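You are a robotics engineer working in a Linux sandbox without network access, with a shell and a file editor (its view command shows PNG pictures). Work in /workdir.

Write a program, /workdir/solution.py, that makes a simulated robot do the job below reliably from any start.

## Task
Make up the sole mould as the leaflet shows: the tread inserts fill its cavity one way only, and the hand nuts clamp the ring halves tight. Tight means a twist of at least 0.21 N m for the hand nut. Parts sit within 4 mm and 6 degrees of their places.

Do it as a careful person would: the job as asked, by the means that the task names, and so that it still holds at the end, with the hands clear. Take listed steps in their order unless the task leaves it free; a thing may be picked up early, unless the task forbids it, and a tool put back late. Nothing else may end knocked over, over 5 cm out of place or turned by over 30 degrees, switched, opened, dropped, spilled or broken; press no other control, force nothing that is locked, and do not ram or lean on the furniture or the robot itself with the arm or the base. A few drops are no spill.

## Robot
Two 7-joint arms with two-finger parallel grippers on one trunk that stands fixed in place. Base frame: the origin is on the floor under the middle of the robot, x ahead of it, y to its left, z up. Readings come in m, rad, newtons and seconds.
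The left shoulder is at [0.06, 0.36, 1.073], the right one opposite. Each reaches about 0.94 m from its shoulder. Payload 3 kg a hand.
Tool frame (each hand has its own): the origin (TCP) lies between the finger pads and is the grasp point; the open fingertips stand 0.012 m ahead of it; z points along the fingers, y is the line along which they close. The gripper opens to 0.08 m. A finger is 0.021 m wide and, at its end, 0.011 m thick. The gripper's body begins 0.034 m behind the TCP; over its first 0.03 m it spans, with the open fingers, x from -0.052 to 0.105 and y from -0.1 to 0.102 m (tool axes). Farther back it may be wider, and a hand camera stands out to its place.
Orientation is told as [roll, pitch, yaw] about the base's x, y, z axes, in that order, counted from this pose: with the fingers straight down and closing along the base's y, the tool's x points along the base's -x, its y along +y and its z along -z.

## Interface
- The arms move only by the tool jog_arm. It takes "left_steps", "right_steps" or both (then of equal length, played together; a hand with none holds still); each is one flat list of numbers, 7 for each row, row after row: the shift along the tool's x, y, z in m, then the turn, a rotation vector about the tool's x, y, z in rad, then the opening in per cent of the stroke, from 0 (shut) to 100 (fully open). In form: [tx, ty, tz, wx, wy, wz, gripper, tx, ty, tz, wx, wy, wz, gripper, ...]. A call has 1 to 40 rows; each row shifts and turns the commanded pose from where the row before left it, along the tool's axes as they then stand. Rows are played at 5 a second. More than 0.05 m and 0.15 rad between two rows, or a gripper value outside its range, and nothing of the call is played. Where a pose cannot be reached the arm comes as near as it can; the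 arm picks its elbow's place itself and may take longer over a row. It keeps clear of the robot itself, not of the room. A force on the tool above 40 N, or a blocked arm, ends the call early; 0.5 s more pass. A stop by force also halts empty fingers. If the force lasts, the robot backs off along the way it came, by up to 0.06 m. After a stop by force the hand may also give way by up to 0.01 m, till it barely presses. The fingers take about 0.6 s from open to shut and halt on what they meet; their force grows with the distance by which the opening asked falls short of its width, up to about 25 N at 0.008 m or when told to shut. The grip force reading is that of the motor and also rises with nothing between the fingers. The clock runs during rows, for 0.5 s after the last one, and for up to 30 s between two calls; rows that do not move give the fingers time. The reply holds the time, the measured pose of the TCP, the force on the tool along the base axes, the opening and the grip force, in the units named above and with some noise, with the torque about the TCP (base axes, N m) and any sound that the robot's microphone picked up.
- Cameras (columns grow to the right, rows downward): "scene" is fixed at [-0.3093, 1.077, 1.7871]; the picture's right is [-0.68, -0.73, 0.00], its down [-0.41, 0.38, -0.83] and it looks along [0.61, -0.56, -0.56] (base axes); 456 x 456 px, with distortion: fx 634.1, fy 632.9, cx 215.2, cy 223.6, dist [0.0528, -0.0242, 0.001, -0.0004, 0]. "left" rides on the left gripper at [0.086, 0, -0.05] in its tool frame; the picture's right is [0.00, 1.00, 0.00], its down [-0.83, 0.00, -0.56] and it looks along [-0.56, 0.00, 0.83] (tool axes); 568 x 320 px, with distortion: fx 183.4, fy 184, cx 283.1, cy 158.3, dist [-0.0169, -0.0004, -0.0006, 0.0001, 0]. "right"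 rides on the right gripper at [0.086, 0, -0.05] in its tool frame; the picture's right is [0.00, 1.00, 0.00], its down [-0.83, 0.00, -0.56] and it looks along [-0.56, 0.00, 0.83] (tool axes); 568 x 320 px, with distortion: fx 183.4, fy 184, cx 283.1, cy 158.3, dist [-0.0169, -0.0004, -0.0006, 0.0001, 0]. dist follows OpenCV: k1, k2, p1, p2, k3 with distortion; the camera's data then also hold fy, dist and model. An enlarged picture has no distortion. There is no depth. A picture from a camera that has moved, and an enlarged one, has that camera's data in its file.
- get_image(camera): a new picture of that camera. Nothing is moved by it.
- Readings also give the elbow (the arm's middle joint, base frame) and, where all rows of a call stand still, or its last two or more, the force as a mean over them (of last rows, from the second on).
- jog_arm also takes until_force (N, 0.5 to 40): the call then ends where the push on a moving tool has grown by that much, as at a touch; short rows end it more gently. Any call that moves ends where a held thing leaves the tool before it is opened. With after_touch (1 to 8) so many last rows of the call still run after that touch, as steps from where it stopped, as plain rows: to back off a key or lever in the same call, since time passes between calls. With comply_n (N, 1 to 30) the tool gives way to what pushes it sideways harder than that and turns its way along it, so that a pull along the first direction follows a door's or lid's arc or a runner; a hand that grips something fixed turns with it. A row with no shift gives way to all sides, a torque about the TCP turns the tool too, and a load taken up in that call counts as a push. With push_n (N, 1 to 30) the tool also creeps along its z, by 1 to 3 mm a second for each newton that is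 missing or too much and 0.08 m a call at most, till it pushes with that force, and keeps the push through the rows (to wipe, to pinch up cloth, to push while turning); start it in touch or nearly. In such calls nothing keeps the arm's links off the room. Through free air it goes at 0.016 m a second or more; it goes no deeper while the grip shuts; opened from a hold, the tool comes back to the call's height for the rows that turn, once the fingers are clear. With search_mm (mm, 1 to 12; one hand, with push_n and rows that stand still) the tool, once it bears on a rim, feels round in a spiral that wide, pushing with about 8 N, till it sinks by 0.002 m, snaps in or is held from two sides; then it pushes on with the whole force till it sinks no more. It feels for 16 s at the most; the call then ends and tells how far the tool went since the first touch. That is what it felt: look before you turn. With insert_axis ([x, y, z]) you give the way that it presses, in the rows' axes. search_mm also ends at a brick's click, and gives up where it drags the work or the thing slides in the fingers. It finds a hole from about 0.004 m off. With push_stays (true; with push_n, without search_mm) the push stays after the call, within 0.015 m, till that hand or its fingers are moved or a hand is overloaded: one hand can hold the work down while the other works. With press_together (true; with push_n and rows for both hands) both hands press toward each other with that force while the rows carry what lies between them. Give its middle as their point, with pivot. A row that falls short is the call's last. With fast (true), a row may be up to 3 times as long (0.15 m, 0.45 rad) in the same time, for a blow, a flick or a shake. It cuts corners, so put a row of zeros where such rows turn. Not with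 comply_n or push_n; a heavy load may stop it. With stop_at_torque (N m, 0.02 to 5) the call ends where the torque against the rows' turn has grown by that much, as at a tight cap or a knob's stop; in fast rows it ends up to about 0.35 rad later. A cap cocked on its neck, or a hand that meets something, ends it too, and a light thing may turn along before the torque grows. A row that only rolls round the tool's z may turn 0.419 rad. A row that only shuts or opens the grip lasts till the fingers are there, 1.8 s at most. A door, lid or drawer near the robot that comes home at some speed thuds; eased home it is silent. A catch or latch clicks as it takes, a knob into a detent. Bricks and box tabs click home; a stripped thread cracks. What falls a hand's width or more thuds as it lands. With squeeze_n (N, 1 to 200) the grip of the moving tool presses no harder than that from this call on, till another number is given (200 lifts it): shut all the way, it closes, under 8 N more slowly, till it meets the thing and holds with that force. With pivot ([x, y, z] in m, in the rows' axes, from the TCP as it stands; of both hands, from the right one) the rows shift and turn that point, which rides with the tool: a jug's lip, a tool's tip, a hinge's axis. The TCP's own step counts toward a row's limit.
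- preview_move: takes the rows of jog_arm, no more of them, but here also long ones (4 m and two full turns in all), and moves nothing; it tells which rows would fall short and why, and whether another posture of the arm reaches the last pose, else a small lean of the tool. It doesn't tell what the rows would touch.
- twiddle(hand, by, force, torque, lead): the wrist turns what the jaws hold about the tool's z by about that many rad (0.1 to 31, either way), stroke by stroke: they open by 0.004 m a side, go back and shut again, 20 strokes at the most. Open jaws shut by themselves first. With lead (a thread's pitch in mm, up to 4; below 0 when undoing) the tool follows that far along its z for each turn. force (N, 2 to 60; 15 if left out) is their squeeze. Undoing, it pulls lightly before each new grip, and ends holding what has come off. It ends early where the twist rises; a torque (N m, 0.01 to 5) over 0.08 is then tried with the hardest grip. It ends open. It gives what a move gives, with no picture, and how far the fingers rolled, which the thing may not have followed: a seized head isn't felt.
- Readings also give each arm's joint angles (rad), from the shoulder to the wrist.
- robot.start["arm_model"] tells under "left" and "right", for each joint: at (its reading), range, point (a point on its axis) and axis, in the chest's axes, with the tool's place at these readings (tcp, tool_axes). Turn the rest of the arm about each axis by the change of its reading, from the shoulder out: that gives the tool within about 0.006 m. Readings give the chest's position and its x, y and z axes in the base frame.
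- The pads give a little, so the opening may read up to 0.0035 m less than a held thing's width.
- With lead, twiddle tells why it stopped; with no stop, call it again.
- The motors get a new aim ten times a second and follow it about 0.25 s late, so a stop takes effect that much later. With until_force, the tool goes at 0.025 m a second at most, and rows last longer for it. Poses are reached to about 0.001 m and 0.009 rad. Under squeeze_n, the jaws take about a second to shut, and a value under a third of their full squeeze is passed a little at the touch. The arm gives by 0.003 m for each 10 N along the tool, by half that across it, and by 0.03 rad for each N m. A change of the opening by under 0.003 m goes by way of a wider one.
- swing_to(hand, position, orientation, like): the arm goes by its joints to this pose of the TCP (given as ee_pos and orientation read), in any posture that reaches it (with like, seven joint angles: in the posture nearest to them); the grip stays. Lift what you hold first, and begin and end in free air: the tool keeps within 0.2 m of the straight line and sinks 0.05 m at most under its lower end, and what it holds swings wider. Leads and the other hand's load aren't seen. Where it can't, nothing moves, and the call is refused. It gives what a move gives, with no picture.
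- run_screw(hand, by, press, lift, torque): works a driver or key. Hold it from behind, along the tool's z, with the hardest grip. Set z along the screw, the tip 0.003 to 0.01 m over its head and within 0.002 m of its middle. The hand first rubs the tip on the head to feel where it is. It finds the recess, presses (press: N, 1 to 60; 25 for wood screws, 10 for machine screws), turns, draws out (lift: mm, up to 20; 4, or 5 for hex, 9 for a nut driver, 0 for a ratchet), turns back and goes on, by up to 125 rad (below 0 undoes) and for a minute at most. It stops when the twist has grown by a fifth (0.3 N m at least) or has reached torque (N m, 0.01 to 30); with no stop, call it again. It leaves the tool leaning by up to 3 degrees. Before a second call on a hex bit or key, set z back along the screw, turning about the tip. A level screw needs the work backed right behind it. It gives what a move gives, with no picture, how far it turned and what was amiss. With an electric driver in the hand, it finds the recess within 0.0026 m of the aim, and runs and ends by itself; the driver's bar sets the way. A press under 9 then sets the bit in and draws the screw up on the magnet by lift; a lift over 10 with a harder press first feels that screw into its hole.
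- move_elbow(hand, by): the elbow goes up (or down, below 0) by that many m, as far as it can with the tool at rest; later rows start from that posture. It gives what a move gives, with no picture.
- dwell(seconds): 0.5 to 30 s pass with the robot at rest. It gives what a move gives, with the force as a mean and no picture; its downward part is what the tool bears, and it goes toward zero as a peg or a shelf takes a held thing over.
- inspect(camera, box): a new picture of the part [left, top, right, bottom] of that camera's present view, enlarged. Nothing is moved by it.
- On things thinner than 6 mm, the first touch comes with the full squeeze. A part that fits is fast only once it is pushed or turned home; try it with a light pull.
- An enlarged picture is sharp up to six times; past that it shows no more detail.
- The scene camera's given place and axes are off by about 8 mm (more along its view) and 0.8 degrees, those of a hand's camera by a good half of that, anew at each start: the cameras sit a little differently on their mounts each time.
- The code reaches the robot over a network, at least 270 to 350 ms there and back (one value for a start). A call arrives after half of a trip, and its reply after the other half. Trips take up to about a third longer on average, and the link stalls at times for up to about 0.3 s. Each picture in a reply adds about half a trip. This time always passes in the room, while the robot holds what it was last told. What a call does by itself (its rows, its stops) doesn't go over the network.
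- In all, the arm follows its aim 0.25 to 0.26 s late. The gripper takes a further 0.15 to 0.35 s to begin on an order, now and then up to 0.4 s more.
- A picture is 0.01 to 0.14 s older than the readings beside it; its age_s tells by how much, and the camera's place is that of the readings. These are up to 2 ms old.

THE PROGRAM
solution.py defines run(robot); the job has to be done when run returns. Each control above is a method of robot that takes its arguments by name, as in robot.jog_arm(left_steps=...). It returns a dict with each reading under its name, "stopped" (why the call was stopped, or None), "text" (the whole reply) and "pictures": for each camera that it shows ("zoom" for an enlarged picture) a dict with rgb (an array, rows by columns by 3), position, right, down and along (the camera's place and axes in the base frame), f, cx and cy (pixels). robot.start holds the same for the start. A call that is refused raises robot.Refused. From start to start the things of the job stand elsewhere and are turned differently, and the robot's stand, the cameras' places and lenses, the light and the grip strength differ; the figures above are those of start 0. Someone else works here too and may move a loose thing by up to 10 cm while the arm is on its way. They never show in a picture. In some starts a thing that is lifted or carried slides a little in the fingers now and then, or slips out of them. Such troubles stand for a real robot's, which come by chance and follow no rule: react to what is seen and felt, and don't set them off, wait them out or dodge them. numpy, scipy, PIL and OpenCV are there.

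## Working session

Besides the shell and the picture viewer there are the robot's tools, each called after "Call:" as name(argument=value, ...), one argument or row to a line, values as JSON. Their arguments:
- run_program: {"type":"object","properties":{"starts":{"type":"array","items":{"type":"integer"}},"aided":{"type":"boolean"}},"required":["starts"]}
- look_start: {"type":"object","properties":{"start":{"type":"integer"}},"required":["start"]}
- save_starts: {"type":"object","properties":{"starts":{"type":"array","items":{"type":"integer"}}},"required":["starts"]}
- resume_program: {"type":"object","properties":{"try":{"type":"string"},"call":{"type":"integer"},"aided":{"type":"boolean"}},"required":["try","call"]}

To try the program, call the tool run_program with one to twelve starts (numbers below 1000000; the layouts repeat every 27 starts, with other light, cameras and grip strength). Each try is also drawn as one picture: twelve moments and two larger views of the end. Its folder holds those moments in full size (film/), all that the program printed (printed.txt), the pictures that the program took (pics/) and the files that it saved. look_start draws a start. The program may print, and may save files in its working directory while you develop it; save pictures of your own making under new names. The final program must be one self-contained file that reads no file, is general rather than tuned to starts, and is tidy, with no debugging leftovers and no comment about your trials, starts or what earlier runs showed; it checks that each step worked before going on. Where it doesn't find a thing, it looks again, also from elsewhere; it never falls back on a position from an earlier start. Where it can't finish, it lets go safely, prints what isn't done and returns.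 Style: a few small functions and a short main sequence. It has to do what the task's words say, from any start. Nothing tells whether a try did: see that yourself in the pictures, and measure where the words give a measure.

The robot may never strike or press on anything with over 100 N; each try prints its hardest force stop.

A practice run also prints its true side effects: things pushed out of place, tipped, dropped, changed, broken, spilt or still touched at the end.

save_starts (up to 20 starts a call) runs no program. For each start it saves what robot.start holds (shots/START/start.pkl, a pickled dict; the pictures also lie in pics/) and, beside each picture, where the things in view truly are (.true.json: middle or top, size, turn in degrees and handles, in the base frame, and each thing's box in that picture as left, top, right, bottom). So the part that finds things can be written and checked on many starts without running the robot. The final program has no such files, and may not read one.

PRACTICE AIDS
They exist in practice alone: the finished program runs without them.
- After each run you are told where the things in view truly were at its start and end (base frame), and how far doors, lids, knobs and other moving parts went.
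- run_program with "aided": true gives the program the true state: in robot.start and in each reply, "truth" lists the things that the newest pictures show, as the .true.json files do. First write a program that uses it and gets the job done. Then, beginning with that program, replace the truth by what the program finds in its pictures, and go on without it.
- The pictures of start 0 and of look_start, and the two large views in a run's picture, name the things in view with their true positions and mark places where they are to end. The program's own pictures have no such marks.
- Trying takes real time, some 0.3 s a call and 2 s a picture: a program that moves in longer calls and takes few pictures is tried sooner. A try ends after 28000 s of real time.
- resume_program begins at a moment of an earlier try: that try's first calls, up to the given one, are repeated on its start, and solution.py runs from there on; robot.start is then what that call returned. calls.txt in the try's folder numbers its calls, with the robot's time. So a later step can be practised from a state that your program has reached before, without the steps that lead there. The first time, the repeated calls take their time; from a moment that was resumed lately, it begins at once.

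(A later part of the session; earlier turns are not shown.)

```bash
cd /workdir && cat src/e_finding.py
```

```text
# ---------------------------------------------------------------- finding things

LEFT, MIDDLE, RIGHT = (0.75, 0.31), (0.72, 0.0), (0.69, -0.31)
FAR_LEFT, FAR_RIGHT = (0.84, 0.1), (0.82, -0.28)
SURVEYS = dict(left=[(0.76, 0.32, 0.19), (0.7, 0, 0.12)],       # middle and size of each picture
               right=[(0.7, -0.26, 0.12), (0.7, 0, 0.12)])
DROPPED = 0.763                                     # about the height at which a dropped plate lies
# Views of the mould: the camera's place ahead of it, to the arm's side and above it; lean and yaw.
MOULD_VIEWS = [(0, 0.12, 0.2, 0.4, PI), (0, -0.12, 0.2, 0.5, PI),
               (0.045, -0.095, 0.21, 0.3, PI + 0.8), (0.11, -0.07, 0.165, 0, PI),
               (0.11, 0.12, 0.165, 0, PI), (0, 0.11, 0.165, 0, PI / 2),
               (0, 0.08, 0.27, 0.3, PI / 2), (-0.06, 0.1, 0.19, 0.3, 0),
               (-0.11, -0.11, 0.165, 0, 0), (-0.07, -0.09, 0.165, 0, -0.9)]


def lookouts(arm, first):
    """Places to look at in turn: the first, then the others on the arm's side, nearest first."""
    zones = [zone for zone in (LEFT, MIDDLE, RIGHT, FAR_LEFT, FAR_RIGHT)
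             if zone[1] * arm.sign > -0.2 and zone != first]
    zones.sort(key=lambda zone: apart(zone, first))
    return [np.array([*zone, BENCH]) for zone in [first] + zones]


def find_mould(arm):
    """Look at the mould from several sides, which also shows how the camera sits on the hand."""
    rough = MOULD._replace(colour='grey')
    for lookout in lookouts(arm, MIDDLE):
        arm.aim(lookout, 0.39, 0.45)
        view = arm.look()
        pose = search([view], rough, upright([*lookout[:2], MOULD_TOP], -PI / 2),
                      (0.1, 0.1, 0.015, 0, 0, 0.2), 8000, 0.008)
        if contrast(view, rough, pose[None], 0.003).mean() < 0.4:
            continue
        pose[2], views = MOULD_TOP, []
        for ahead, aside, *stance in MOULD_VIEWS:
            arm.aim(pose[:3] + (ahead, aside * arm.sign, 0), *stance)
            views.append(arm.look())
        mould, mount, miss = adjust(views, pose)
        if miss < 0.4:
            arm.mould, arm.mount = mould, mount
            return
    raise Unfinished('the mould was not found')


def on_mould(arm, millimetres):
    return compose(arm.mould, upright(np.multiply(millimetres, MM)))


def inside_mould(arm, points):
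    """How far inside the mould's outline points lie; below zero outside it."""
    local = place(inverse(arm.mould), points)[..., :2]
    return (np.multiply(MOULD_SIZE, MM / 2) - abs(local)).min(-1)


def floor_at(arm, point):
    return MOULD_TOP if inside_mould(arm, point[:3]) > 0 else BENCH


def radius(part):
    return max(0.5 * np.ptp(part.edge[:, 0]) - 0.02, 0.045)


def rivals(part):
    """The other parts for which an insert might be taken."""
    return [other for other in INSERTS
            if part in INSERTS and other.colour == part.colour and other is not part]


def match_plate(view, shape, middle):
    """The level pose, at any yaw, of a plate whose middle is near a point; the share seen of it."""
    return locate([view], shape, lay_over(shape, middle, 0), (0.01, 0.01, 0, 0, 0, PI), 4000,
                  FLAT + [2])


def examine_plate(arm, part, guess):
    """The pose of an insert or ring half on the bench, unless what lies there is another part."""
    middle = place(guess, part.edge[:, :3].mean(0) * (1, 1, 0))
    view = arm.look(middle, radius(part))
    pose, share = match_plate(view, part, middle)
    plausible = share > 0.5 and abs(pose[2] - BENCH) < 0.015
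    if plausible and all(match_plate(view, other, middle)[1] < share for other in rivals(part)):
        return upright(view.ground(view.project(pose[None, :3]), BENCH)[0], pose[5])


def lettering(view, plug):
    """The yaw of the number on the plug's top, or None if there is none on it."""
    grid = np.mgrid[-6:6:0.2, -6:6:0.2].reshape(2, -1).T * MM
    grid = grid[np.linalg.norm(grid, axis=1) < 0.0058]
    points = plug[:3] + np.c_[grid, np.full(len(grid), PLUG.edge[0, 2])]
    red = sample(view.rgb[..., 0].copy(), view.project(points)[None])[0]
    ink = grid[red >= (red.max() + np.median(red)) / 2]
    if np.percentile(red, 90) > np.median(red) + 50:
        axes = np.linalg.eigh(np.cov(ink.T))[1]
        across, along = ((ink - ink.mean(0)) @ axes).T
        x, y = axes[:, 1] * -np.sign(along @ across ** 2)   # the first digit is the broader one
        return np.arctan2(y, x)


def examine_peg(arm, part, guess):
    """The pose of an upright round part, from straight above, or None if it isn't there."""
    top = raised(guess, part.edge[0, 2])
    arm.aim(top, 0.14)
    view = arm.look(top, 0.03)
    off = 0.003 if part is PILLAR else 0.012
    pose, share = locate([view], part, guess, (off, off, 0, 0, 0, 0), 2000, (0, 1))
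    yaw = lettering(view, pose) if part is PLUG else guess[5]
    if share > 0.55 and coloured(view, part, pose) > 0.4 and yaw is not None:
        return upright(pose[:3], yaw)


def rack(view):
    """The places in the tray's rack that still hold a pillar."""
    for patch in view.patches(TRAY, TRAY_TOP):
        tray, share = locate([view], TRAY, upright(patch.mean(0), -PI / 2),
                             (0.015, 0.015, 0, 0, 0, 0.2), 4000)
        if share > 0.4:
            return [compose(tray, upright(np.multiply(foot, MM))) for foot in RACK]
    return []


def guesses(arm, part):
    """Where, off the mould, a whole picture suggests that the part may be."""
    view = arm.look()
    if part is PILLAR:
        return rack(view)
    level, top = (BENCH, 0.008) if part.seat else (TRAY_TOP, 0.018)
    middles = [patch.mean(0) - UP * top for patch in view.patches(part, level + top)]
    return [lay_over(part, middle, -PI / 2) for middle in middles if inside_mould(arm, middle) < 0]


def look_round(arm, part, zone):
    """The pose of a part that waits off the mould, in its zone or in another one."""
    for lookout in lookouts(arm, zone):
        arm.aim(lookout, *((0.36, 0.4) if part.seat else (0.25, 0.3)))
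        for guess in guesses(arm, part):
            pose = (examine_plate if part.seat else examine_peg)(arm, part, guess)
            if pose is not None:
                return pose


def find(arm, part, zone, trail):
    """The part's pose: look where the hand may have left it, then all round."""
    arm.opening = 0.08
    if part in INSERTS:
        trail = [upright((*patch.mean(0)[:2], DROPPED)) for patch in trail]
    looks = [(look_near if part.seat else look_for_peg, spot) for spot in trail]
    looks += [(look_round, zone)] + [(look_for_tumbled, spot) for spot in trail if part in INSERTS]
    for look, spot in looks:
        pose = look(arm, part, spot)
        if pose is not None:
            return pose


def free_spot(arm):
    """A place on the mat, in easy reach, that has room for an insert."""
    arm.aim(np.array([*LEFT, BENCH]), 0.36, 0.4)
    view = arm.look()
    x, y = np.mgrid[0.58:0.86:0.002, 0.15:0.53:0.002]
    grid = np.stack([x, y, np.full_like(x, BENCH)], -1)
    taken = np.uint8(~(sample(np.float32(view.mask('mat')), view.project(grid)) > 0.5))
    room = cv2.distanceTransform(1 - cv2.morphologyEx(taken, cv2.MORPH_OPEN, np.ones((7, 7))),
                                 cv2.DIST_L2, 3)
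    merit = np.minimum(room * 0.002, 0.06) - 0.15 * np.hypot(2 * (x - 0.7), y - 0.32)
    return grid.reshape(-1, 3)[merit.argmax()]


def stereo(arm, point, size):
    """Two enlarged pictures from above, one from each side of a point."""
    views, arm.opening = [], 0.08
    for aside in (0.05, -0.05):
        arm.aim(np.array([point[0], point[1] + aside, MOULD_TOP]), 0.17)
        views.append(arm.look(point, size))
    return views


def best_of(fits):
    return max(fits, key=lambda pose_and_share: pose_and_share[1])


def settle(views, part, pose):
    """A plate's pose close to this one, level or not, and the share of its outline that is seen."""
    slant = 0.25 if part in INSERTS else 0.05
    return locate(views, part, pose, (0.005, 0.005, 0.005, slant, slant, 0.1), 3000, range(6))


def look_near(arm, part, spot):
    """The pose of a plate that has come to rest near this pose, or None if it isn't there."""
    def attempt(shape, position, across, height):
        return settle(views, shape, search(views, shape, upright(position, spot[5]),
                                           (across, across, height, slant, slant, spin), 8000))

    def closely(shape):
        return best_of([attempt(shape, position, 0.006, 0.004) for _ in range(4)])
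    views = stereo(arm, spot, radius(part) + 0.035)
    slant, spin, step = (0.35, PI, 0.008) if part in INSERTS else (0.1, 0.4, 0.028)
    rough = best_of([settle(views, part, spot)]
                    + [attempt(part, spot[:3] + (x, y, 0), 0.015, 0.023)
                       for x in (-step, 0, step) for y in (-step, 0, step)])
    position = rough[0][:3]
    pose, share = best_of([rough, closely(part)])
    if share < 0.55 or any(closely(other)[1] > share for other in rivals(part)):
        return None
    flat = tilt(pose) < 0.07 and pose[2] < BENCH + 0.005
    return upright((*pose[:2], BENCH), pose[5]) if flat else pose


def perched(arm, point):
    return apart(point, on_mould(arm, PERCH[arm.side])) < 0.022


def look_for_tumbled(arm, part, spot):
    """The pose of an insert that rests on its edge or its knob near a spot, or None.

    Which way it leans is hard to see, so on the perch it is taken to lean away from the robot:
    tipped the same way each time, it comes upright.
    """
    def attempt(pitch, shape):
        pose = search([view], shape, upright(spot), (reach, reach, 0.01, 0, 0, PI), count)
        clearness = contrast(view, shape, pose[None], 1.5 * MM).mean()
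        yaw = wrap(2 * pose[5]) / 2 if perched(arm, pose) else pose[5]
        return np.r_[pose[:4], pitch, yaw], clearness * (coloured(view, shape, pose) > 0.12)
    for reach, count in ((0.022, 6000), (0.006, 3000)):
        spot = np.r_[spot[:2], floor_at(arm, spot)]
        arm.aim(spot, 0.3)
        view = arm.look(spot, reach + 0.04)
        spot, clearness = best_of([attempt(*rest) for rest in tumbles(part)])
    standing = max(match_plate(view, other, spot[:3])[1] for other in rivals(part))
    if clearness > 0.45 and standing < 0.55:
        return spot


def survey(arm):
    """Pictures of the arm's side and of the mould, always from the same two places."""
    views, arm.opening = [], 0.08
    for x, y, size in SURVEYS[arm.side]:
        arm.aim(np.array([0.72, y, BENCH]), 0.28, 0.35)
        views.append(arm.look(np.array([x, y, TRAY_TOP]), size))
    return views


def changed_since(arm, before):
    """The largest patches that have changed since a survey, with a point for each pixel."""
    patches = []
    for old, new in zip(before, survey(arm)):
        for pixels in changes(old, new):
            high, low = new.ground(pixels, MOULD_TOP + 0.008), new.ground(pixels, TRAY_TOP)
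            patches.append(high if inside_mould(arm, high.mean(0)) > 0 else low)
    patches = [patch for patch in sorted(patches, key=len)[:-5:-1] if len(patch) > 60]
    return sorted(patches, key=lambda patch: not perched(arm, patch.mean(0)))


def look_for_peg(arm, part, patch):
    """The pose of a round part that stands or lies loose in a patch, or None if there is none."""
    spot = patch.mean(0)
    views = stereo(arm, spot, 0.045)
    arm.aim(spot, 0.16)
    above = arm.look(spot)
    fixed = place(arm.mould, np.multiply(PILLAR_HOLES + STUDS, MM))
    for pitch, shape, least in RESTS[part.name][:3 if len(patch) > 350 else 1]:
        pose = search(views + [above] * 2, shape, upright(spot, -1.1),
                      (0.015, 0.015, 0.02, 0, 0, PI / 2 * (pitch == LYING)), 15000)
        clear = contrast(above, shape, pose[None], MM).mean() > least
        if clear and min(apart(pose, at) for at in fixed) > 0.005:
            if pitch != STANDING:
                return np.r_[pose[:4], pitch, pose[5]]
            pose = fit(views + [above], shape, upright(pose[:3], -PI / 2), range(3))[0]
            pose = examine_peg(arm, part, pose)
            if pose is not None:
                return pose


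def plug_hole(arm):
    """The hole in the waist insert, as it lies now."""
    seat = on_mould(arm, WAIST.seat)
    for height in (0.17, 0.15, 0.19):
        arm.aim(seat, height)
        pose, share = locate([arm.look(seat)], WAIST, seat)
        if share > 0.4:
            return compose(pose, upright(np.multiply(PLUG_HOLE, MM)))
    raise Unfinished('the waist insert is not in its seat')


def seat_of(arm, part, spot):
    return plug_hole(arm) if part is PLUG else on_mould(arm, spot)


def seen_down(arm, part, seat):
    """The pose of a part that is seen down in its seat or close by; None if it isn't."""
    if not part.seat:
        return examine_peg(arm, part, seat)
    views = stereo(arm, seat, radius(part))
    pose, share = settle(views, part, seat)
    level = locate(views, part, seat, (0.005, 0.005, 0.003, 0, 0, 0.1), 1500, FLAT + [2])
    if level[1] > share - 0.05:
        pose, share = level
    look = Shape('bright', part.edge) if part in INSERTS else part     # glare may bleach an insert
    seen = share > 0.42 and max(coloured(view, look, pose) for view in views) > 0.6
    if seen and pose[2] < seat[2] + 0.005 and tilt(pose) < 0.09:
        return upright((*pose[:2], seat[2]), pose[5])


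def close_to(pose, seat, distance, angle):
    return apart(pose, seat) < distance and abs(wrap(pose[5] - seat[5])) < angle


def sits(arm, part, seat):
    """Whether the part is seen down in its seat."""
    pose = seen_down(arm, part, seat)
    allowed = 0.0035 if part in INSERTS + [PLUG] else 0.004
    return pose is not None and close_to(pose, seat, allowed, PI if part is PLUG else 0.08)
```

```bash
cd /workdir && cat src/a_geometry.py src/b_parts.py
```

```text
"""Make up the sole mould in the leaflet's order: inserts, size plug, pillars, ring halves, nuts.

Lengths are in metres, except in the tables of the parts' drawings, which are in millimetres.
A pose is (x, y, z, roll, pitch, yaw) in the base frame.
"""
from collections import namedtuple
from contextlib import contextmanager

import cv2
import numpy as np
from scipy.interpolate import CubicSpline
from scipy.ndimage import minimum_filter1d
from scipy.optimize import least_squares
from scipy.spatial.transform import Rotation

PI = np.pi
MM = 1e-3
UP = np.array([0.0, 0.0, 1.0])


# ---------------------------------------------------------------- geometry

def wrap(angle):
    return (angle + PI) % (2 * PI) - PI


def unit(vectors):
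    return vectors / np.linalg.norm(vectors, axis=-1, keepdims=True)


def turn(pose):
    return Rotation.from_euler('xyz', pose[..., 3:]).as_matrix()


def place(pose, points):
    """Points of a thing's own frame in the base frame, for one pose or for many."""
    moved = np.asarray(points) @ np.swapaxes(turn(pose), -1, -2)
    return moved + (pose[:3] if pose.ndim == 1 else pose[:, None, :3])


def upright(position, yaw=0.0):
    return np.array([*position, 0, 0, yaw], float)


def raised(pose, height):
    return pose + (0, 0, height, 0, 0, 0)


def compose(outer, inner):
    """A pose that is given in the frame of another, in the base frame."""
    angles = Rotation.from_matrix(turn(outer) @ turn(inner)).as_euler('xyz')
    return np.r_[place(outer, inner[:3]), angles]


def inverse(pose):
    back = turn(pose).T
    return np.r_[-back @ pose[:3], Rotation.from_matrix(back).as_euler('xyz')]


def tilt(pose):
    return np.arccos(min(turn(pose)[2, 2], 1))


def apart(first, second):
    """The level distance between two points or poses."""
    return np.linalg.norm(np.subtract(first[:2], second[:2]))


def area(points):
    """The area of the convex hull of these points, seen from above."""
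    return cv2.contourArea(cv2.convexHull(np.float32(points[:, :2])))


def box(length, width):
    return np.array([(1, 1), (-1, 1), (-1, -1), (1, -1)]) * (length / 2, width / 2)


def polygon(across, sides=24, centre=(0, 0)):
    angles = (np.arange(sides) + 0.5) * 2 * PI / sides
    return np.c_[np.cos(angles), np.sin(angles)] * across / 2 / np.cos(PI / sides) + centre


def hole(across, centre):
    return polygon(across, centre=centre)[::-1]


def cut(corners, degrees, offset):
    """What is left of a polygon behind the line with this normal and offset."""
    depth = offset - corners @ (np.cos(np.radians(degrees)), np.sin(np.radians(degrees)))
    kept = []
    for p, q, a, b in zip(corners, np.roll(corners, -1, 0), depth, np.roll(depth, -1)):
        kept += [p] * int(a >= 0) + ([p + (q - p) * a / (a - b)] if a * b < 0 else [])
    return np.array(kept)


def outline(corners, height, step):
    """Rows of (point, outward normal), evenly spread along a polygon that runs anticlockwise."""
    sides = np.roll(corners, -1, 0) - corners
    lengths = np.linalg.norm(sides, axis=1)
    ends = np.cumsum(lengths)
    along = np.arange(step / 2, ends[-1], step)
    i = np.searchsorted(ends, along)
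    x, y = unit(sides[i]).T
    points = corners[i] + np.c_[x, y] * (along - ends[i] + lengths[i])[:, None]
    return np.c_[np.c_[points, 0 * x + height] * MM, y, -x, 0 * x]


# ---------------------------------------------------------------- the parts' drawings
# The mould's frame: origin in the middle of its top, x from heel to toe, y away from the robot.

CAVITY = [(-123.2, -0.6), (-113.7, -20.9), (-89.9, -30.4), (-67.8, -31.6), (-33.2, -32.0),
          (-22.7, -33.4), (-10.3, -35.2), (22.6, -40.5), (39.6, -39.4), (58.8, -37.2),
          (75.5, -32.3), (119.2, -2.0), (123.2, 13.3), (116.6, 28.6), (74.7, 44.5), (60.3, 45.7),
          (39.3, 44.3), (18.1, 41.2), (2.8, 35.1), (-22.4, 25.1), (-51.9, 28.7), (-68.4, 31.0),
          (-91.1, 30.3), (-113.5, 21.1)]
CROSS_JOINTS = [(0, -200), (-7.84, -80.3), (8.08, -43.31), (-5.54, 8.22), (5.81, 44.17),
                (-6.53, 80.16), (0, 200)]           # normal and offset of the joints of the inserts
LONG_JOINT = (96.36, -1.81)
PILLAR_HOLES = [(-125, 60, -16), (-125, -60, -16), (125, 60, -16), (125, -60, -16)]
STUDS = [(-45, 56, 20), (-45, -56, 20)]             # where a nut's foot meets the thread
PERCH = dict(left=(-128, -47, 0), right=(82, -59, 0))   # where a level hand can set things down
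PLUG_HOLE = (-25.6, -0.1, 0)                        # in the waist insert's frame
RACK = [(x, 28, -12) for x in (-66, -22, 22, 66)]   # the pillars' feet, in the tray's frame
MOULD_SIZE = (330, 163.5)
BENCH, TRAY_TOP, MOULD_TOP = 0.740, 0.756, 0.770    # heights over the floor, in metres

# A tone weighs red, green and blue so that a thing is brighter than what lies round it.
TONES = dict(silver=(2, -1, 0), yellow=(2, -1, 0), blue=(-1, 0, 1.5), red=(1.5, -1, 0),
             navy=(-1.5, 0, 1.5), slate=(0, -1, 0), grey=(1, -2, 1))
Shape = namedtuple('Shape', 'colour edge')

# A part's origin is on its underside, below where it is gripped. There it has this width and so
# many sides. The TCP holds it at a height, and at yaws that leave the fingers room at its seat,
# into which it sinks by its depth. An insert goes down on a side that is still free.
Part = namedtuple('Part', 'name colour edge width sides height yaws depth seat free',
                  defaults=(None, None))
ALONG, ACROSS = (PI / 2, -PI / 2), (0,)


def sole(inset):
    """The cavity's outline, drawn in by inset."""
    rim = np.array(CAVITY + CAVITY[:1])
    along = np.r_[0, np.cumsum(np.linalg.norm(np.diff(rim, axis=0), axis=1))]
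    curve, steps = CubicSpline(along, rim, bc_type='periodic'), np.arange(0, along[-1], 2.0)
    return curve(steps) + inset * unit(curve(steps, 1))[:, ::-1] * (-1, 1)


def insert(name, colour, row, side, knob, width, sides, yaws, free):
    """An 8 mm plate with a knob on it."""
    (back, start), (front, end) = CROSS_JOINTS[row:row + 2]
    plate = cut(cut(sole(1.9), back + 180, -start - 0.55), front, end - 0.55)
    if side:
        plate = cut(plate, LONG_JOINT[0] + 90 * (1 + side), -side * LONG_JOINT[1] - 0.55)
    top = box(width - 1, 30) if sides == 2 else polygon(width - 1, sides)
    edge = np.r_[outline(plate - knob, 7.4, 2.5), outline(top, 20.6, 1.5)]
    return Part(name + ' insert', colour, edge, width * MM, sides, 0.0195, yaws, 0.01, (*knob, -10),
                np.r_[free, 0] * MM)


def ring_half(colour, side):
    """A 10 mm plate with a handle and three holes."""
    inner = sole(2.6)
    inner = np.roll(inner, -inner[:, 0].argmin(), 0)
    toe = inner[:, 0].argmax()
    ends = [(-145, 0), (-145, 75.3 * side), (145, 75.3 * side), (145, 11.7)]
    plate = np.r_[ends, inner[toe::-1]] if side < 0 else np.r_[ends[::-1], inner[:toe:-1]]
    handle = (15, 61 * side)
    rims = [plate] + [hole(11.2, at[:2]) for at in PILLAR_HOLES + STUDS if at[1] * side > 0]
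    edge = np.vstack([outline(rim - handle, 10, 5) for rim in rims])
    return Part(colour + ' ring half', colour, edge, 0.052, 2, 0.0215, ALONG[1:], 0.028,
                (*handle, 0))


def peg(name, colour, top, length, width, height, yaw, depth):
    """A round part that stands upright, with a top of this diameter."""
    edge = outline(polygon(top), length, top / 14)
    return Part(name, colour, edge, width * MM, 24, height * MM, (yaw,), depth * MM)


def figure(colour, *rims):
    return Shape(colour, np.vstack([outline(rim, height, 1.5) for rim, height in rims]))


def from_above(part, heading, slope):
    """How an insert looks when it is tipped over its edge at a heading, its knob toward x."""
    tipped = Rotation.from_euler('zy', (-heading, slope))
    solids = [tipped.apply(np.r_[rim, rim * (1, 1, 0.1)]) / MM for rim in plate_and_knob(part)]
    middle = (np.vstack(solids).max(0) + np.vstack(solids).min(0)) / 2
    hulls = [cv2.convexHull(np.float32((solid - middle)[:, :2]))[:, 0] for solid in solids]
    rows = [row for rim, other in (hulls, hulls[::-1]) for row in outline(rim, 15, 1.5)
            if cv2.pointPolygonTest(other, row[:2] / MM, False) < 0]
    return Shape(part.colour, np.array(rows))


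def plate_and_knob(part):
    return np.split(part.edge[:, :3], [part.edge[:, 2].argmax()])


def tumbles(part):
    """The ways in which a tumbled insert may rest, each with its look from above."""
    plate, knob = plate_and_knob(part)
    headings = np.radians(np.arange(0, 360, 4))
    ways = np.c_[np.cos(headings), np.sin(headings), 0 * headings].T
    rim = (plate @ ways).max(0)
    leans = np.arctan2(rim - (knob @ ways).max(0), knob[0, 2] - plate[0, 2])
    height = (rim - 0.8 * plate.mean(0) @ ways) * np.cos(leans)     # of the centre of mass
    stable = height == minimum_filter1d(height, 11, mode='wrap')
    return [(FOOT_UP, from_above(part, 0, PI))] + [
        (LYING, from_above(part, heading, PI / 2 + lean * share))
        for heading, lean in zip(headings[stable], leans[stable]) for share in (0, 1)]


MOULD = Shape('slate', outline(box(*MOULD_SIZE), -2, 5))
TRAY = Shape('silver', outline(box(168.5, 109), 0, 4))
INSERTS = [insert('heel tip', 'silver', 0, 0, (-96.6, 1.35), 11, 2, ALONG, (3, 0)),
           insert('heel', 'yellow', 1, 0, (-62.6, -2.75), 11, 2, ALONG, (2.5, 0)),
           insert('waist', 'silver', 2, 0, (-2.6, -1.2), 11, 2, ALONG, (2.5, -0.3)),
           insert('far toe', 'yellow', 5, 1, (97.4, 21.6), 15, 6, ALONG, (-2.5, -2)),
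           insert('near toe', 'silver', 5, -1, (95.0, -5.2), 15, 6, ALONG, (-4, -1.5)),
           insert('far tread', 'silver', 4, 1, (62.3, 25.0), 15, 4, ACROSS, (-2.5, -2)),
           insert('near tread', 'yellow', 4, -1, (62.5, -14.1), 15, 4, ACROSS, (-3, -1)),
           insert('far ball', 'yellow', 3, 1, (26.1, 20.3), 16, 24, ACROSS, (0, -3)),
           insert('near ball', 'silver', 3, -1, (26.65, -19.2), 16, 24, ACROSS, (0, -0.5))]
WAIST = INSERTS[2]
RINGS = BLUE_RING, RED_RING = ring_half('blue', -1), ring_half('red', 1)
PLUG = peg('size plug', 'blue', 13.4, 21.6, 13, 25, PI, 8)
PILLAR = peg('guide pillar', 'silver', 6.4, 38, 9, 34, 0.2 - PI / 2, 16)
NUT = peg('hand nut', 'black', 29.4, 20, 29, 21, PI, 8)

# The ways in which a dropped round part may rest: pitch, look from above, least contrast of that.
STANDING, LYING, FOOT_UP = 0, PI / 2, PI
RESTS = {PLUG.name: [(STANDING, figure('navy', (polygon(13.4), 21.6)), 0.9),
                     (FOOT_UP, figure('navy', (polygon(13.4), 21.6)), 0.92),
                     (LYING, figure('navy', (box(21.6, 13.6), 0)), 0.7)],
         PILLAR.name: [(STANDING, PILLAR, 0.8),
                       (LYING, figure('silver', (box(35, 4.5), 0), (box(38, 10)[::-1], 0)), 0.42)],
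         NUT.name: [(FOOT_UP, figure('black', (polygon(29.4), 14), (polygon(18)[::-1], 20)), 0.8),
                    (STANDING, NUT, 0.6),
                    (LYING, figure('black', (box(14.5, 29.4), 0)), 0.7)]}
```

```bash
cd /workdir && cat src/c_vision.py; cat tail.py; cat ed.py; cat tt.sh
```

```text
# ---------------------------------------------------------------- seeing

MAT = np.array([110.0, 140.0, 118.0])               # the mat's colour in a balanced picture
FLAT = [0, 1, 5]                                    # the components of a pose that slide on a table
NEARBY = (0.005, 0.005, 0, 0, 0, 0.1)               # how far a pose may be off after a first look
RANDOM = np.random.default_rng(0)


def balance(rgb):
    """The gains that give the green mat its usual colour."""
    r, g, b = np.moveaxis(rgb.astype(float), 2, 0)
    mat = rgb[(g > 1.03 * r) & (g > 1.06 * b) & (b > 0.6 * g)]
    return MAT / np.median(mat, axis=0) if len(mat) > 1000 else np.ones(3)


class View:
    """A picture, free of distortion, with the place and the axes of its camera."""

    def __init__(self, picture, mount, gain):
        self.lens = np.array([[picture['f'], 0, picture['cx'] - 0.5],
                              [0, picture.get('fy', picture['f']), picture['cy'] - 0.5], [0, 0, 1]])
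        self.rgb = np.float32(np.minimum(picture['rgb'] * gain, 255 * np.min(gain)))
        if 'dist' in picture:
            self.rgb = cv2.undistort(self.rgb, self.lens, np.array(picture['dist']))
        self.rgb = cv2.GaussianBlur(self.rgb, (0, 0), 0.7)
        axes = np.column_stack([picture['right'], picture['down'], picture['along']])
        self.told = np.array(picture['position']), Rotation.from_matrix(axes).as_matrix()
        self.remount(mount)

    def remount(self, mount):
        """Allow for how the camera really sits on the hand."""
        position, axes = self.told
        self.position = position + axes @ mount[:3]
        self.axes = axes @ Rotation.from_rotvec(mount[3:]).as_matrix()

    def project(self, points):
        seen = (points - self.position) @ (self.axes @ self.lens.T)
        return seen[..., :2] / np.maximum(seen[..., 2:], 1e-3)

    def ground(self, pixels, height):
        """The points at this height that the pixels show."""
        rays = np.c_[pixels, np.ones(len(pixels))] @ np.linalg.inv(self.axes @ self.lens.T)
        return self.position + rays * (height - self.position[2]) / np.minimum(rays[:, 2:], -1e-3)

    def tone(self, colour):
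        if colour == 'black':
            return -self.rgb.max(2) - 3 * np.ptp(self.rgb, axis=2)
        return self.rgb @ np.float32(TONES[colour])

    def mask(self, colour):
        r, g, b = np.moveaxis(self.rgb, 2, 0) + 1
        return {'mat': lambda: (g > 1.1 * r) & (g > 1.05 * b) & (b > 0.6 * g),
                'yellow': lambda: (b < 0.7 * g) & (r > 0.95 * g) & (r < 1.8 * g) & (r > 60),
                'silver': lambda: (r > 0.92 * g) & (b > 0.8 * g) & (b < 1.25 * g) & (g > 110),
                'bright': lambda: r > 1.7 * np.percentile(r, 25),
                'blue': lambda: (b > 1.8 * r) & (b > 1.25 * g) & (b > 50),
                'red': lambda: (r > 2.2 * g) & (r > 50),
                'black': lambda: (g < 105) & (g < 1.12 * r) & (b < 1.4 * g) & (r < 1.4 * g),
                }[colour]().astype(np.uint8)

    def patches(self, shape, height):
        """The outlines, at this height, of the patches with about a shape's colour and size."""
        mask = cv2.morphologyEx(self.mask(shape.colour), cv2.MORPH_OPEN, np.ones((2, 2)))
        contours, _ = cv2.findContours(mask, cv2.RETR_EXTERNAL, cv2.CHAIN_APPROX_NONE)
        rims = [self.ground(contour[:, 0], height) for contour in contours]
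        misfits = [abs(np.log(area(rim) / area(shape.edge) + 1e-6)) for rim in rims]
        return [rims[i] for i in np.argsort(misfits)
                if misfits[i] < 1 and 0.57 < rims[i][:, 0].mean() < 1.0]


def sample(image, pixels):
    """The image's values at pixels of any place; not a number outside it."""
    flat = np.float32(pixels).reshape(-1, pixels.shape[-2], 2)
    values = cv2.remap(image, flat, None, cv2.INTER_LINEAR, borderValue=np.nan)
    return values.reshape(pixels.shape[:-1])


def contrast(view, shape, poses, gap):
    """For each pose and outline point: how clearly (-1 to 1) the tone falls across the outline."""
    points, normals = shape.edge[:, :3], shape.edge[:, 3:]
    tone = view.tone(shape.colour)
    inside, outside = (sample(tone, view.project(place(poses, points + normals * side)))
                       for side in (-gap, gap))
    return np.nan_to_num(np.tanh((inside - outside) / 30))


def search(views, shape, pose, spread, count=2000, gap=0.003):
    """The pose, within spread of this one, in which the outline fits best: sift and narrow down."""
    spread = np.array(spread, float)
    middle = np.r_[shape.edge[:, :2].mean(0), 0]
    shape = Shape(shape.colour, shape.edge - np.r_[middle, 0, 0, 0])
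    size = np.linalg.norm(shape.edge[:, :2], axis=1).mean()
    poses = compose(pose, upright(middle)) + RANDOM.uniform(-1, 1, (count, 6)) * spread
    for gap in np.geomspace(gap, 0.0008, 5):
        chunks = np.array_split(poses, len(poses) // 5000 + 1)
        scores = np.concatenate([sum(contrast(view, shape, chunk, gap).mean(1) for view in views)
                                 for chunk in chunks])
        best = poses[np.argsort(-scores)[:count // 40]]
        step = np.minimum(gap / 2 / np.array([1, 1, 1, size, size, size]), spread / 2)
        poses = np.r_[best, np.repeat(best, 20, 0) + RANDOM.normal(size=(20 * len(best), 6)) * step]
    return compose(best[0], upright(-middle))


def edges(view, shape, pose, reach, wanted=True):
    """The outline points that have an edge within reach, with that edge's pixel and normal."""
    points, normals = shape.edge[:, :3], shape.edge[:, 3:]
    pixels = view.project(place(pose, points))
    along = view.project(place(pose, points + np.cross(UP, normals) * MM)) - pixels
    across = unit(along + 1e-9)[:, ::-1] * (-1, 1)
    span = max(2, round(np.median(np.linalg.norm(along, axis=1)) * reach / MM))
    steps, tone = np.arange(-span - 0.75, span + 1, 0.5), view.tone(shape.colour)
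    profile = sample(tone, pixels[:, None] + across[:, None] * steps[:, None])
    fall = np.nan_to_num(profile[:, :-3] - profile[:, 3:])
    peak = fall.argmax(1).clip(1, fall.shape[1] - 2)
    a, b, c = (fall[np.arange(len(fall)), peak + k] for k in (-1, 0, 1))
    offset = steps[peak] + 0.75 + 0.25 * (a - c) / np.minimum(a - 2 * b + c, -1e-3)
    pixels = pixels + across * offset[:, None]
    slant = np.subtract(*sample(tone, pixels + 2 * unit(along + 1e-9) * [[[1]], [[-1]]]))
    good = wanted & (b > 6) & (b >= a) & (b >= c) & (abs(slant) < 0.7 * b)
    return points[good], pixels[good], across[good]


def misses(view, pose, found):
    """How far (mm) the outline points, in this pose, lie from the edges found for them."""
    points, pixels, across = found
    points = place(pose, points)
    scale = (points - view.position) @ view.axes[:, 2] / view.lens[0, 0] / MM
    return ((view.project(points) - pixels) * across).sum(1) * scale


def fit(views, shape, pose, free=FLAT, reaches=(0.002, 0.001)):
    """The pose refined in its free components, and the share of the outline that bears it out."""
    pose, free = pose.copy(), list(free)
    bounds = (pose + np.outer((-1, 1), (0.02, 0.02, 0.02, 0.3, 0.3, 0.3)))[:, free]
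    for reach in reaches:
        found = [edges(view, shape, pose, reach) for view in views]

        def residuals(values):
            pose[free] = values
            return np.concatenate([misses(view, pose, each) for view, each in zip(views, found)])
        if len(residuals(pose[free])) < 12:
            return pose, 0.0
        left = residuals(least_squares(residuals, pose[free], bounds=bounds, loss='cauchy',
                                       f_scale=0.3, x_scale='jac', max_nfev=20).x)
    return pose, (abs(left) < 0.7).sum() / len(shape.edge) / len(views)


def locate(views, shape, pose, spread=NEARBY, count=500, free=FLAT):
    """The shape's pose within spread of this one, and the share of its outline that is seen."""
    pose, _ = fit(views, shape, search(views, shape, pose, spread, count), free)
    return pose, np.mean([fit([view], shape, pose, (0, 1), [0.001])[1] for view in views])


def coloured(view, shape, pose):
    """The share of the band just inside the outline that has the shape's colour."""
    band = place(pose, shape.edge[:, :3] - shape.edge[:, 3:] * 0.002)
    return np.nan_to_num(sample(np.float32(view.mask(shape.colour)), view.project(band))).mean()


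def changes(before, after):
    """The patches of pixels in which a picture differs from an earlier one from that place."""
    new, size = after.rgb, after.rgb.shape[1::-1]
    warp = after.lens @ after.axes.T @ before.axes @ np.linalg.inv(before.lens)
    old = cv2.warpPerspective(before.rgb, warp, size, borderMode=cv2.BORDER_REPLICATE)
    shift, _ = cv2.phaseCorrelate(old[..., 1].copy(), new[..., 1].copy(),
                                  cv2.createHanningWindow(size, cv2.CV_32F))
    old = cv2.warpAffine(old, np.c_[np.eye(2), shift], size, borderMode=cv2.BORDER_REPLICATE)
    old *= np.median((new + 1) / (old + 1))
    glare = 0.9 * min(old.max(), new.max())
    old, new = (np.log(np.minimum(rgb, glare) + 30) for rgb in (old, new))
    change = np.maximum(new - cv2.dilate(old, None), cv2.erode(old, None) - new).max(2)
    mask = np.pad(np.uint8(change[6:-6, 6:-6] > 0.2), 6)
    mask = cv2.morphologyEx(mask, cv2.MORPH_CLOSE, np.ones((7, 7)))
    count, labels = cv2.connectedComponents(mask)
    return [np.argwhere(labels == i)[:, ::-1] for i in range(1, count)]


def lay_over(shape, point, yaw):
    """The pose that puts the middle of a shape's outline over a point."""
    return compose(upright(point, yaw), upright([*-shape.edge[:, :2].mean(0), 0]))


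def silhouette(view, mould, reach):
    """The edges of those sides of the mould that stand out against the mat."""
    points, normals = place(mould, MOULD.edge[:, :3]), MOULD.edge[:, 3:] @ turn(mould).T
    beyond = view.project(points + normals * (reach + 0.002))
    on_mat = sample(np.float32(view.mask('mat')), beyond) > 0.5
    facing_away = ((points - view.position) * normals).sum(1) > 0
    return edges(view, MOULD, mould, reach, on_mat & facing_away)


def adjust(views, mould):
    """The mould's pose and the camera's mounting that explain these views, and the typical miss.

    Each view may shift a little, since the hand's position is read with noise.
    """
    def residuals(values):
        mould[FLAT], shifts = values[6:9], values[9:].reshape(-1, 3)
        for view, shift in zip(views, shifts):
            view.remount(values[:6])
            view.position = view.position + shift
        return np.concatenate([misses(view, mould, each) for view, each in zip(views, found)]
                              + [shifts.ravel() / MM / 2])

    mould, values = mould.copy(), np.r_[np.zeros(6), mould[FLAT], np.zeros(3 * len(views))]
    for reach in (0.012, 0.005, 0.002):
        found = [silhouette(view, mould, reach) for view in views]
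        values = least_squares(residuals, values, loss='soft_l1', f_scale=reach / MM / 5,
                               x_scale='jac', max_nfev=20).x
        miss = np.median(abs(residuals(values)))
    return mould, values[:6], miss




# ================================================================ development logging
import pickle as _pk, time as _time, traceback as _tb, os as _os
np.set_printoptions(precision=1, suppress=True, linewidth=220)
_JOINTS = []
_LOG, _CTX, _T = [], ['start'], dict(t=0, n=0, truth=[])
_KEY={(0.044,0.059):'heel tip insert',(0.044,0.06):'heel insert',(0.058,0.072):'waist insert',(0.042,0.041):'near ball insert',(0.035,0.043):'far ball insert',(0.036,0.044):'near tread insert',(0.044,0.04):'far tread insert',(0.045,0.041):'near toe insert',(0.04,0.033):'far toe insert',(0.29,0.087):'blue ring half',(0.29,0.076):'red ring half',(0.014,0.014):'size plug'}
def _say(*a):
    with open('trace.txt', 'a') as f: print('%4d %5.0f' % (_T['n'], _T['t']), *a, file=f)
class _Proxy:
    def __init__(s, r): s._r = r; s.start = r.start; s.Refused = r.Refused
    def __getattr__(s, name):
        f = getattr(s._r, name)
        def call(**k):
            r = f(**k); _T['n'] += 1; _T['t'] = r.get('time_s', _T['t']); _T['last'] = r if 'left_joint angles' in r else _T.get('last')
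            if name == 'swing_to': _say('   SWING', np.round(r[k['hand'] + '_joint angles'], 2).tolist())
            if 'left_joint angles' in r: _JOINTS.append((_T['n'], r['left_joint angles'], r['right_joint angles'], r['left_ee_pos'], r['right_ee_pos'], r['left_contact_force'], r['right_contact_force'], r['left_gripper_width'], r['right_gripper_width'], r['left_ft_torque'], r['right_ft_torque']))
            if r.get('truth'): _T['truth'] = r['truth']
            for l in r['text'].split('\n'):
                if name not in ('get_image', 'inspect') and l.strip() and not l.startswith(('left_', 'right_', 'time_s', 'chest', 'stops so far', 'strokes')) and 'joints allow' not in l and not l.startswith('fingers rolled: 2.') and 'as much as was asked' not in l: _say('   !!', l[:170])
            if name in ('get_image', 'inspect'):
                pic = dict(list(r['pictures'].values())[0]); pic['rgb'] = cv2.imencode('.jpg', pic['rgb'], [cv2.IMWRITE_JPEG_QUALITY, 95, cv2.IMWRITE_JPEG_SAMPLING_FACTOR, cv2.IMWRITE_JPEG_SAMPLING_FACTOR_444])[1]
                _LOG.append(dict(n=_T['n'], tag=' > '.join(_CTX[1:]), side=k['camera'], pic=pic, truth=r.get('truth')))
            return r
        return call
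def _f(p): return 'None' if p is None else '(%.1f %.1f %.1f | %.1f %.1f %.1f)' % (*(p[:3] * 1e3), *np.degrees(p[3:]))
def _trace(name, show=None):
    f = globals()[name]
    def g(*a, **k):
        part = next((x for x in a if isinstance(x, Part)), None)
        _CTX.append(name + (':' + part.name if part else ''))
        try:
            r = f(*a, **k)
            if show: _say('  ' * len(_CTX) + _CTX[-1], show(r, *a))
            return r
        except Trouble as e:
            if not getattr(e, 'said', 0): e.said = 1; _T['slip'] = 'slipped' in str(e); _say('  ' * len(_CTX) + _CTX[-1], 'TROUBLE', e, _f(a[0].pose), 'w %.1f' % (a[0].width * 1e3))
            raise
        finally: _CTX.pop()
    globals()[name] = g
def _truth(part):
    return [(t['centre'], t['yaw'], t['tilt']) for t in _T['truth'] if _KEY.get(tuple(t['size'][:2]), t['name']) == part.name]
_locate = locate
def locate(views, shape, pose, *a, **k):
    r = _locate(views, shape, pose, *a, **k)
    _LOG[-1].setdefault('fits', []).append((getattr(shape, 'name', shape.colour), pose.copy(), r[0].copy(), r[1]))
    if not _CTX[-1].startswith(('examine_plate', 'look_near', 'seen_down', 'look_for_tumbled')): _say('  ' * len(_CTX) + '  locate', getattr(shape, 'name', ''), _f(np.r_[r[0][:3] - pose[:3], wrap(r[0][3:] - pose[3:])]), 'q %.2f' % r[1])
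    return r
_look = Arm.look
def look(s, *a, **k):
    v = _look(s, *a, **k); _LOG[-1].update(pose=s.pose.copy(), mount=s.mount.copy(), mould=s.mould, gain=balance(s.whole['rgb']), width=s.width); return v
Arm.look = look
for _n in ('feel', 'press'):
    def _mk(n):
        f = getattr(Arm, n)
        def g(s, *a, **k):
            r = f(s, *a, **k)
            if _CTX[-1].startswith('lower'): _say('  ' * len(_CTX) + '  ' + n, k, (s.pose[:3] - _T['hand'][:3]) * 1e3, 'F', np.array(_T['last'][s.side + '_contact_force']), np.degrees(wrap(s.pose[3:] - _T['hand'][3:])))
            return r
        return g
    setattr(Arm, _n, _mk(_n))
_lower = lower
def lower(arm, part, seat): _T['hand'] = compose(seat, arm.grip); return _lower(arm, part, seat)
_cg = check_grip
def check_grip(arm, part):
    old = arm.grip; seat = compose(_T['hand'], inverse(old)); _cg(arm, part); _T['hand'] = compose(seat, arm.grip)
_trace('find_mould', lambda r, arm: _f(arm.mould) + ' mount ' + str(arm.mount * 1e3))
_trace('find', lambda r, arm, part, *a: _f(r) + ' ' + str(_truth(part) if part is not PILLAR else ''))
_trace('examine_plate', lambda r, *a: ' '.join('%.2f' % x[3] for x in _LOG[-1].get('fits', [])))
_trace('examine_peg'); _trace('free_spot', lambda r, *a: r * 1e3)
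_trace('grasp', lambda r, arm, part, pose, grip: 'grip ' + _f(arm.grip) + ' short %.1f w %.1f askew %.2f' % ((arm.grip[2] - grip[2]) * 1e3, arm.width * 1e3, askew(part, grip)))
_col = coloured
def coloured(*a):
    r = _col(*a)
    if _CTX[-1].startswith('grasp'): _say('      coloured %.2f' % r)
    return r
_trace('lower'); _trace('set_aside', lambda r, *a: _f(r))
_trace('seen_down', lambda r, arm, part, seat: (_f(np.r_[r[:3] - seat[:3], wrap(r[3:] - seat[3:])]) if r is not None else 'None') + ' ' + str(_truth(part) if part is not PILLAR else '')) 
_trace('sits', lambda r, arm, part, seat: str(r) + ' ' + str(_truth(part) if part is not PILLAR else ''))
_trace('twist', lambda r, arm, *a: str(r) + _f(arm.pose)); _trace('reach_nut', lambda r, arm, *a: str(r) + _f(arm.pose)); _trace('fastened', lambda r, *a: r); _trace('check_grip'); _trace('slide', lambda r, arm, goal: (arm.pose[:3] - compose(goal, arm.grip)[:3]) * 1e3); _trace('look_near', lambda r, arm, part, *a: _f(r) + ' ' + str(_truth(part))); _trace('true_up'); _trace('look_for_tumbled', lambda r, arm, part, *a: _f(r) + ' ' + str(_truth(part))); _trace('plug_hole', lambda r, arm: _f(r)); _trace('bring'); _trace('put', lambda *a: 'DONE')
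def _loose(part): return [t for t in _truth(part) if t[2] or min(apart(t[0], (x, y)) for x in (0.63, 0.75) for y in (-0.125, 0.125)) > 0.004 and (abs(t[0][0] - 0.698) > 0.006 or t[0][2] > 0.77 or part is not PILLAR)]
_trace('look_for_peg', lambda r, arm, part, spot: _f(r) + ' at ' + str(spot.mean(0)[:2] * 1e3) + str(_loose(part))); _trace('perch', lambda r, arm, *a: _f(arm.pose)); _trace('survey')
_trace('scoop', lambda r, arm, hand, w: _f(hand) + ' -> z %.1f w %.1f/%.1f' % (arm.pose[2] * 1e3 - 20, arm.width * 1e3, w * 1e3)); _trace('changed_since', lambda r, *a: [(len(p), *np.round(p.mean(0)[:2] * 1e3).tolist()) for p in r])
_put = put
_find = find
def find(arm, part, zone, last):
    r = _find(arm, part, zone, last); _T['lost'] = _T.get('lost', 0) + 1 if r is None else 0
    if _T['lost'] >= 2: _T['lost'] = 0; raise Unfinished('lost twice ' + part.name)
    return r
def put(*a):
    try: _put(*a)
    except Unfinished as e: _say('   SKIPPED', e); print('SKIPPED', e)
_run = run
def run(robot):
    try: _run(_Proxy(robot))
    except BaseException: _say(_tb.format_exc()); raise
    finally: _pk.dump(_LOG, open('log.pkl', 'wb')); _pk.dump(_JOINTS, open('joints.pkl', 'wb'))
A,B,C,D,E,F=['src/'+n+'.py' for n in ('a_geometry','b_parts','c_vision','d_arm','e_finding','f_handling')];T='tail.py'
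def sub(f,a,b):
    s=open(f).read(); assert s.count(a)==1,(f,a,s.count(a)); open(f,'w').write(s.replace(a,b))
def func(f,name,new):
    """replace a top-level function (or method, if name starts with spaces)"""
    import re
    s=open(f).read(); ind=name[:len(name)-len(name.lstrip())]
    m=re.search(r'^'+ind+'def '+name.strip()+r'\(.*?\n(?=\n*(?:'+(ind+r'def |' if ind else '')+r'\S|\Z))',s,re.S|re.M); assert m,name
    open(f,'w').write(s[:m.start()]+new.lstrip('\n')+s[m.end():])
for d in runs/$1_*; do echo "=== $d"; grep -E "FORCED|scoop|TROUBLE|SKIPPED|DONE| find:|changed_since|Error" $d/trace.txt | sed -E 's/ +/ /g; s/insert//g; s/^ ?([0-9]+) [0-9]+/\1/' | grep -v "find:.*740.0 | 0.0 0.0" | grep -v "(forced)" | cut -c1-130 | head -${2:-50}; done
```

```bash
cd /workdir && grep -n -E "nut|!!" runs/039_start10/trace.txt | tail -70 | cut -c1-200; cat runs/039_start10/printed.txt
```

```text
18: 145   250    !! the left tool went since the first touch: [0.0009, 0.001, -0.0002]
19: 145   250    !! stopped in row 12 (left hand): it sank and bears again, or is held from two sides; the commanded pose is now the measured one
31: 191   347    !! the left tool went since the first touch: [-0.0004, -0.0014, -0.0019]
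61: 300   577    !! the left tool went since the first touch: [-0.0021, -0.0014, -0.0085]
62: 300   577    !! stopped in row 12 (left hand): it sank and bears again, or is held from two sides; the commanded pose is now the measured one
83: 391   736    !! the left tool went since the first touch: [-0.0005, -0.0014, -0.0002]
84: 391   736    !! stopped in row 12 (left hand): it sank and bears again, or is held from two sides; the commanded pose is now the measured one
203: 890  1506    !! stopped in row 7 (right hand): the held thing left the tool; the commanded pose is now the measured one
218: 951  1657           locate hand nut (1.1 3.2 0.0 | 0.0 0.0 0.0) q 0.73
219: 951  1657       find:hand nut (644.8 -264.7 756.0 | 0.0 0.0 -90.0) []
221: 957  1672         grasp:hand nut grip (-0.4 0.0 22.8 | 0.0 0.0 180.0) short 1.8 w 29.0 askew 0.00
223:1007  2011    !! fingers rolled: 1.117
224:1007  2011    !! stopped: the twist at the wrist rose to the torque asked for
226:1009  2013    !! stopped in row 2 (right hand): the force on the tool passed its limit at 40 N (the readings are from after the stop); the commanded pose is now the measured one
227:1009  2013       bring:hand nut TROUBLE stopped in row 2 (right hand): the force on the tool passed its limit at 40 N (the readings are from after the stop); the commanded pose is now the measured
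228:1011  2015    !! stopped in row 2 (right hand): the force on the tool passed its limit at 40 N (the readings are from after the stop); the commanded pose is now the measured one
229:1011  2015     put:hand nut TROUBLE stopped in row 2 (right hand): the force on the tool passed its limit at 40 N (the readings are from after the stop); the commanded pose is now the measured one
near toe insert: it slipped out of the fingers
red ring half: it slipped out of the fingers
hand nut: stopped in row 2 (right hand): the force on the tool passed its limit at 40 N (the readings are from after the stop); the commanded pose is now the measured one
Stopped: stopped in row 2 (right hand): the force on the tool passed its limit at 40 N (the readings are from after the stop); the commanded pose is now the measured one. Not done: hand nut, hand nut
```

```bash
cd /workdir && grep -n -E "nut|!!" runs/039_start32/trace.txt | tail -40 | cut -c1-200; grep -n twiddle runs/039_start32/calls.txt | head -30 | cut -c1-200
```

```text
85: 450   865    !! the left tool went since the first touch: [0.0009, -0.0013, -0.0081]
86: 450   865    !! stopped in row 12 (left hand): it sank and bears again, or is held from two sides; the commanded pose is now the measured one
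199: 949  1680           locate hand nut (0.7 0.7 0.0 | 0.0 0.0 0.0) q 0.73
200: 949  1680       find:hand nut (636.7 -363.9 756.0 | 0.0 0.0 -90.0) []
202: 955  1696         grasp:hand nut grip (0.3 0.0 20.2 | 0.0 0.0 180.0) short -0.8 w 29.0 askew 0.00
204:1013  2050    !! stopped: the twist at the wrist rose to the torque asked for
206:1021  2070         reach_nut 0.8014(745.6 46.7 802.0 | 0.2 -0.1 90.1)
207:1024  2087    !! fingers rolled: 0.017
208:1024  2087    !! stopped: the twist at the wrist rose to the torque asked for
211:1026  2090     put:hand nut DONE
212:1038  2111           locate hand nut (0.5 2.1 0.0 | 0.0 0.0 0.0) q 0.70
213:1038  2111       find:hand nut (649.3 -263.9 756.0 | 0.0 0.0 -90.0) []
215:1044  2127         grasp:hand nut grip (0.1 0.0 19.8 | 0.0 0.0 180.0) short -1.2 w 29.2 askew 0.00
218:1089  2412    !! fingers rolled: 0.716
219:1089  2412    !! stopped: the twist at the wrist rose to the torque asked for
221:1097  2430         reach_nut 0.8019999999999999(636.2 45.6 802.9 | -0.1 -0.1 90.1)
222:1100  2445    !! fingers rolled: 0.017
223:1100  2445    !! stopped: the twist at the wrist rose to the torque asked for
226:1102  2448     put:hand nut DONE
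971:971 1729.4 s twiddle
973:973 1743.3 s twiddle
975:975 1757.0 s twiddle
977:977 1770.6 s twiddle
979:979 1784.7 s twiddle
981:981 1799.1 s twiddle
983:983 1812.9 s twiddle
985:985 1827.2 s twiddle
987:987 1841.6 s twiddle
989:989 1855.7 s twiddle
991:991 1869.8 s twiddle
993:993 1884.0 s twiddle
995:995 1897.7 s twiddle
997:997 1912.0 s twiddle
999:999 1928.6 s twiddle
1001:1001 1945.5 s twiddle
1003:1003 1961.9 s twiddle
1005:1005 1978.8 s twiddle
1007:1007 1994.1 s twiddle
1009:1009 2009.4 s twiddle
1011:1011 2025.3 s twiddle
1013:1013 2050.2 s twiddle
1024:1024 2087.0 s twiddle
1057:1057 2158.4 s twiddle
1059:1059 2172.1 s twiddle
1061:1061 2186.7 s twiddle
1063:1063 2200.4 s twiddle
1065:1065 2214.7 s twiddle
1067:1067 2229.0 s twiddle
1069:1069 2242.6 s twiddle
```

```bash
cd /workdir && for d in runs/0{2,3}*_start*; do if [ -f $d/printed.txt ]; then n=$(grep -c "slipped" $d/printed.txt); if [ $n -gt 0 ] && ! grep -q FORCED $d/trace.txt; then echo "$d: $(grep -E 'slipped|SKIPPED|Stopped' $d/printed.txt | sed -E 's/: it slipped out of the fingers//; s/ insert//' | cut -c1-60 | tr '\n' ',')"; fi; fi; done; cat x6.py
```

```text
runs/023_start3: heel tip,
runs/027_start12: near toe,far ball,SKIPPED lost twice blue ring half,red ring half,hand nut,SKIPPED the hand nut did not go in,
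runs/027_start7: far tread,far tread,SKIPPED the guide pillar was not found,SKIPPED lost twice guide pillar,SKIPPED lost twice guide pillar,
runs/027_start9: waist,red ring half,SKIPPED the hand nut did not go in,
runs/030_start15: heel tip,
runs/031_start12: far ball,
runs/031_start3: near toe,SKIPPED lost twice near toe,
runs/031_start9: near ball,hand nut,
runs/035_start10: far toe,guide pillar,
runs/035_start12: waist,far toe,SKIPPED lost twice far toe,near toe,far tread,
runs/035_start15: heel tip,blue ring half,
runs/035_start3: heel tip,far toe,near tread,
runs/035_start7: far tread,Stopped: row 11 steps farther than a row can; nothing moved.,
runs/035_start9: waist,SKIPPED lost twice waist,near toe,far ball,
runs/036_start12: far toe,SKIPPED lost twice far toe,near toe,SKIPPED lost twice near toe,far ball,
runs/036_start31: near ball,red ring half,hand nut,
runs/036_start7: heel tip,near toe,near tread,blue ring half,
runs/036_start9: waist,guide pillar,blue ring half,red ring half,
runs/039_start10: near toe,red ring half,Stopped: stopped in row 2 (right hand): the force on the too,
runs/039_start12: far tread,near ball,
runs/039_start15: waist,Stopped: 102.5 is not a number from 0 to 100. Not done: wais,
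runs/039_start3: waist,guide pillar,guide pillar,SKIPPED the guide pillar did not go in,
runs/039_start30: far ball,hand nut,
runs/039_start31: near toe,near ball,
runs/039_start7: heel,
runs/039_start9: heel,near ball,

# forced drops of the round parts, once each, during the real job
_dropped = {}
_lower2 = lower
def lower(arm, part, seat):
    key = (part.name, round(seat[0], 2), round(seat[1], 2))
    if part.seat or key in _dropped or abs(seat[1]) > 0.15 or not arm.holding or 'lower' in _T.get('skip', ''): return _lower2(arm, part, seat)
    _dropped[key] = 1
    rng = np.random.default_rng(int(abs(arm.mount[3]) * 1e7) + len(_dropped))
    arm.go(raised(arm.pose, CLEAR - arm.pose[2]))
    goal = compose(seat, arm.grip); goal[2] = CLEAR
    step = rng.choice([0.025, 0.01]); f = rng.uniform(0, 0.9)
    path = arm.line_to(goal, step); n = int(f * len(path)); path = path[max(0, n - 25):n + int(0.08 / step)]
    if n > 25: arm.go(path[0]); n = 25
    axes = tool_axes(path); back = np.swapaxes(axes[:-1], 1, 2)
    rows = np.c_[(back @ np.diff(path[:, :3], axis=0)[..., None])[..., 0], Rotation.from_matrix(back @ axes[1:]).as_rotvec(), np.zeros(len(path) - 1)]
    rows[min(max(n - 2, 0), len(rows) - 1):, 6] = (part.width + 0.004) / 0.0008
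    arm.read(arm.robot.jog_arm(right_steps=rows.ravel().tolist())); arm.holding = False; arm.opening = part.width + 0.004
    _say('FORCED DROP', part.name, path[min(n, len(path) - 1)][:3] * 1e3)
    raise Trouble('it slipped out of the fingers (forced)')
```

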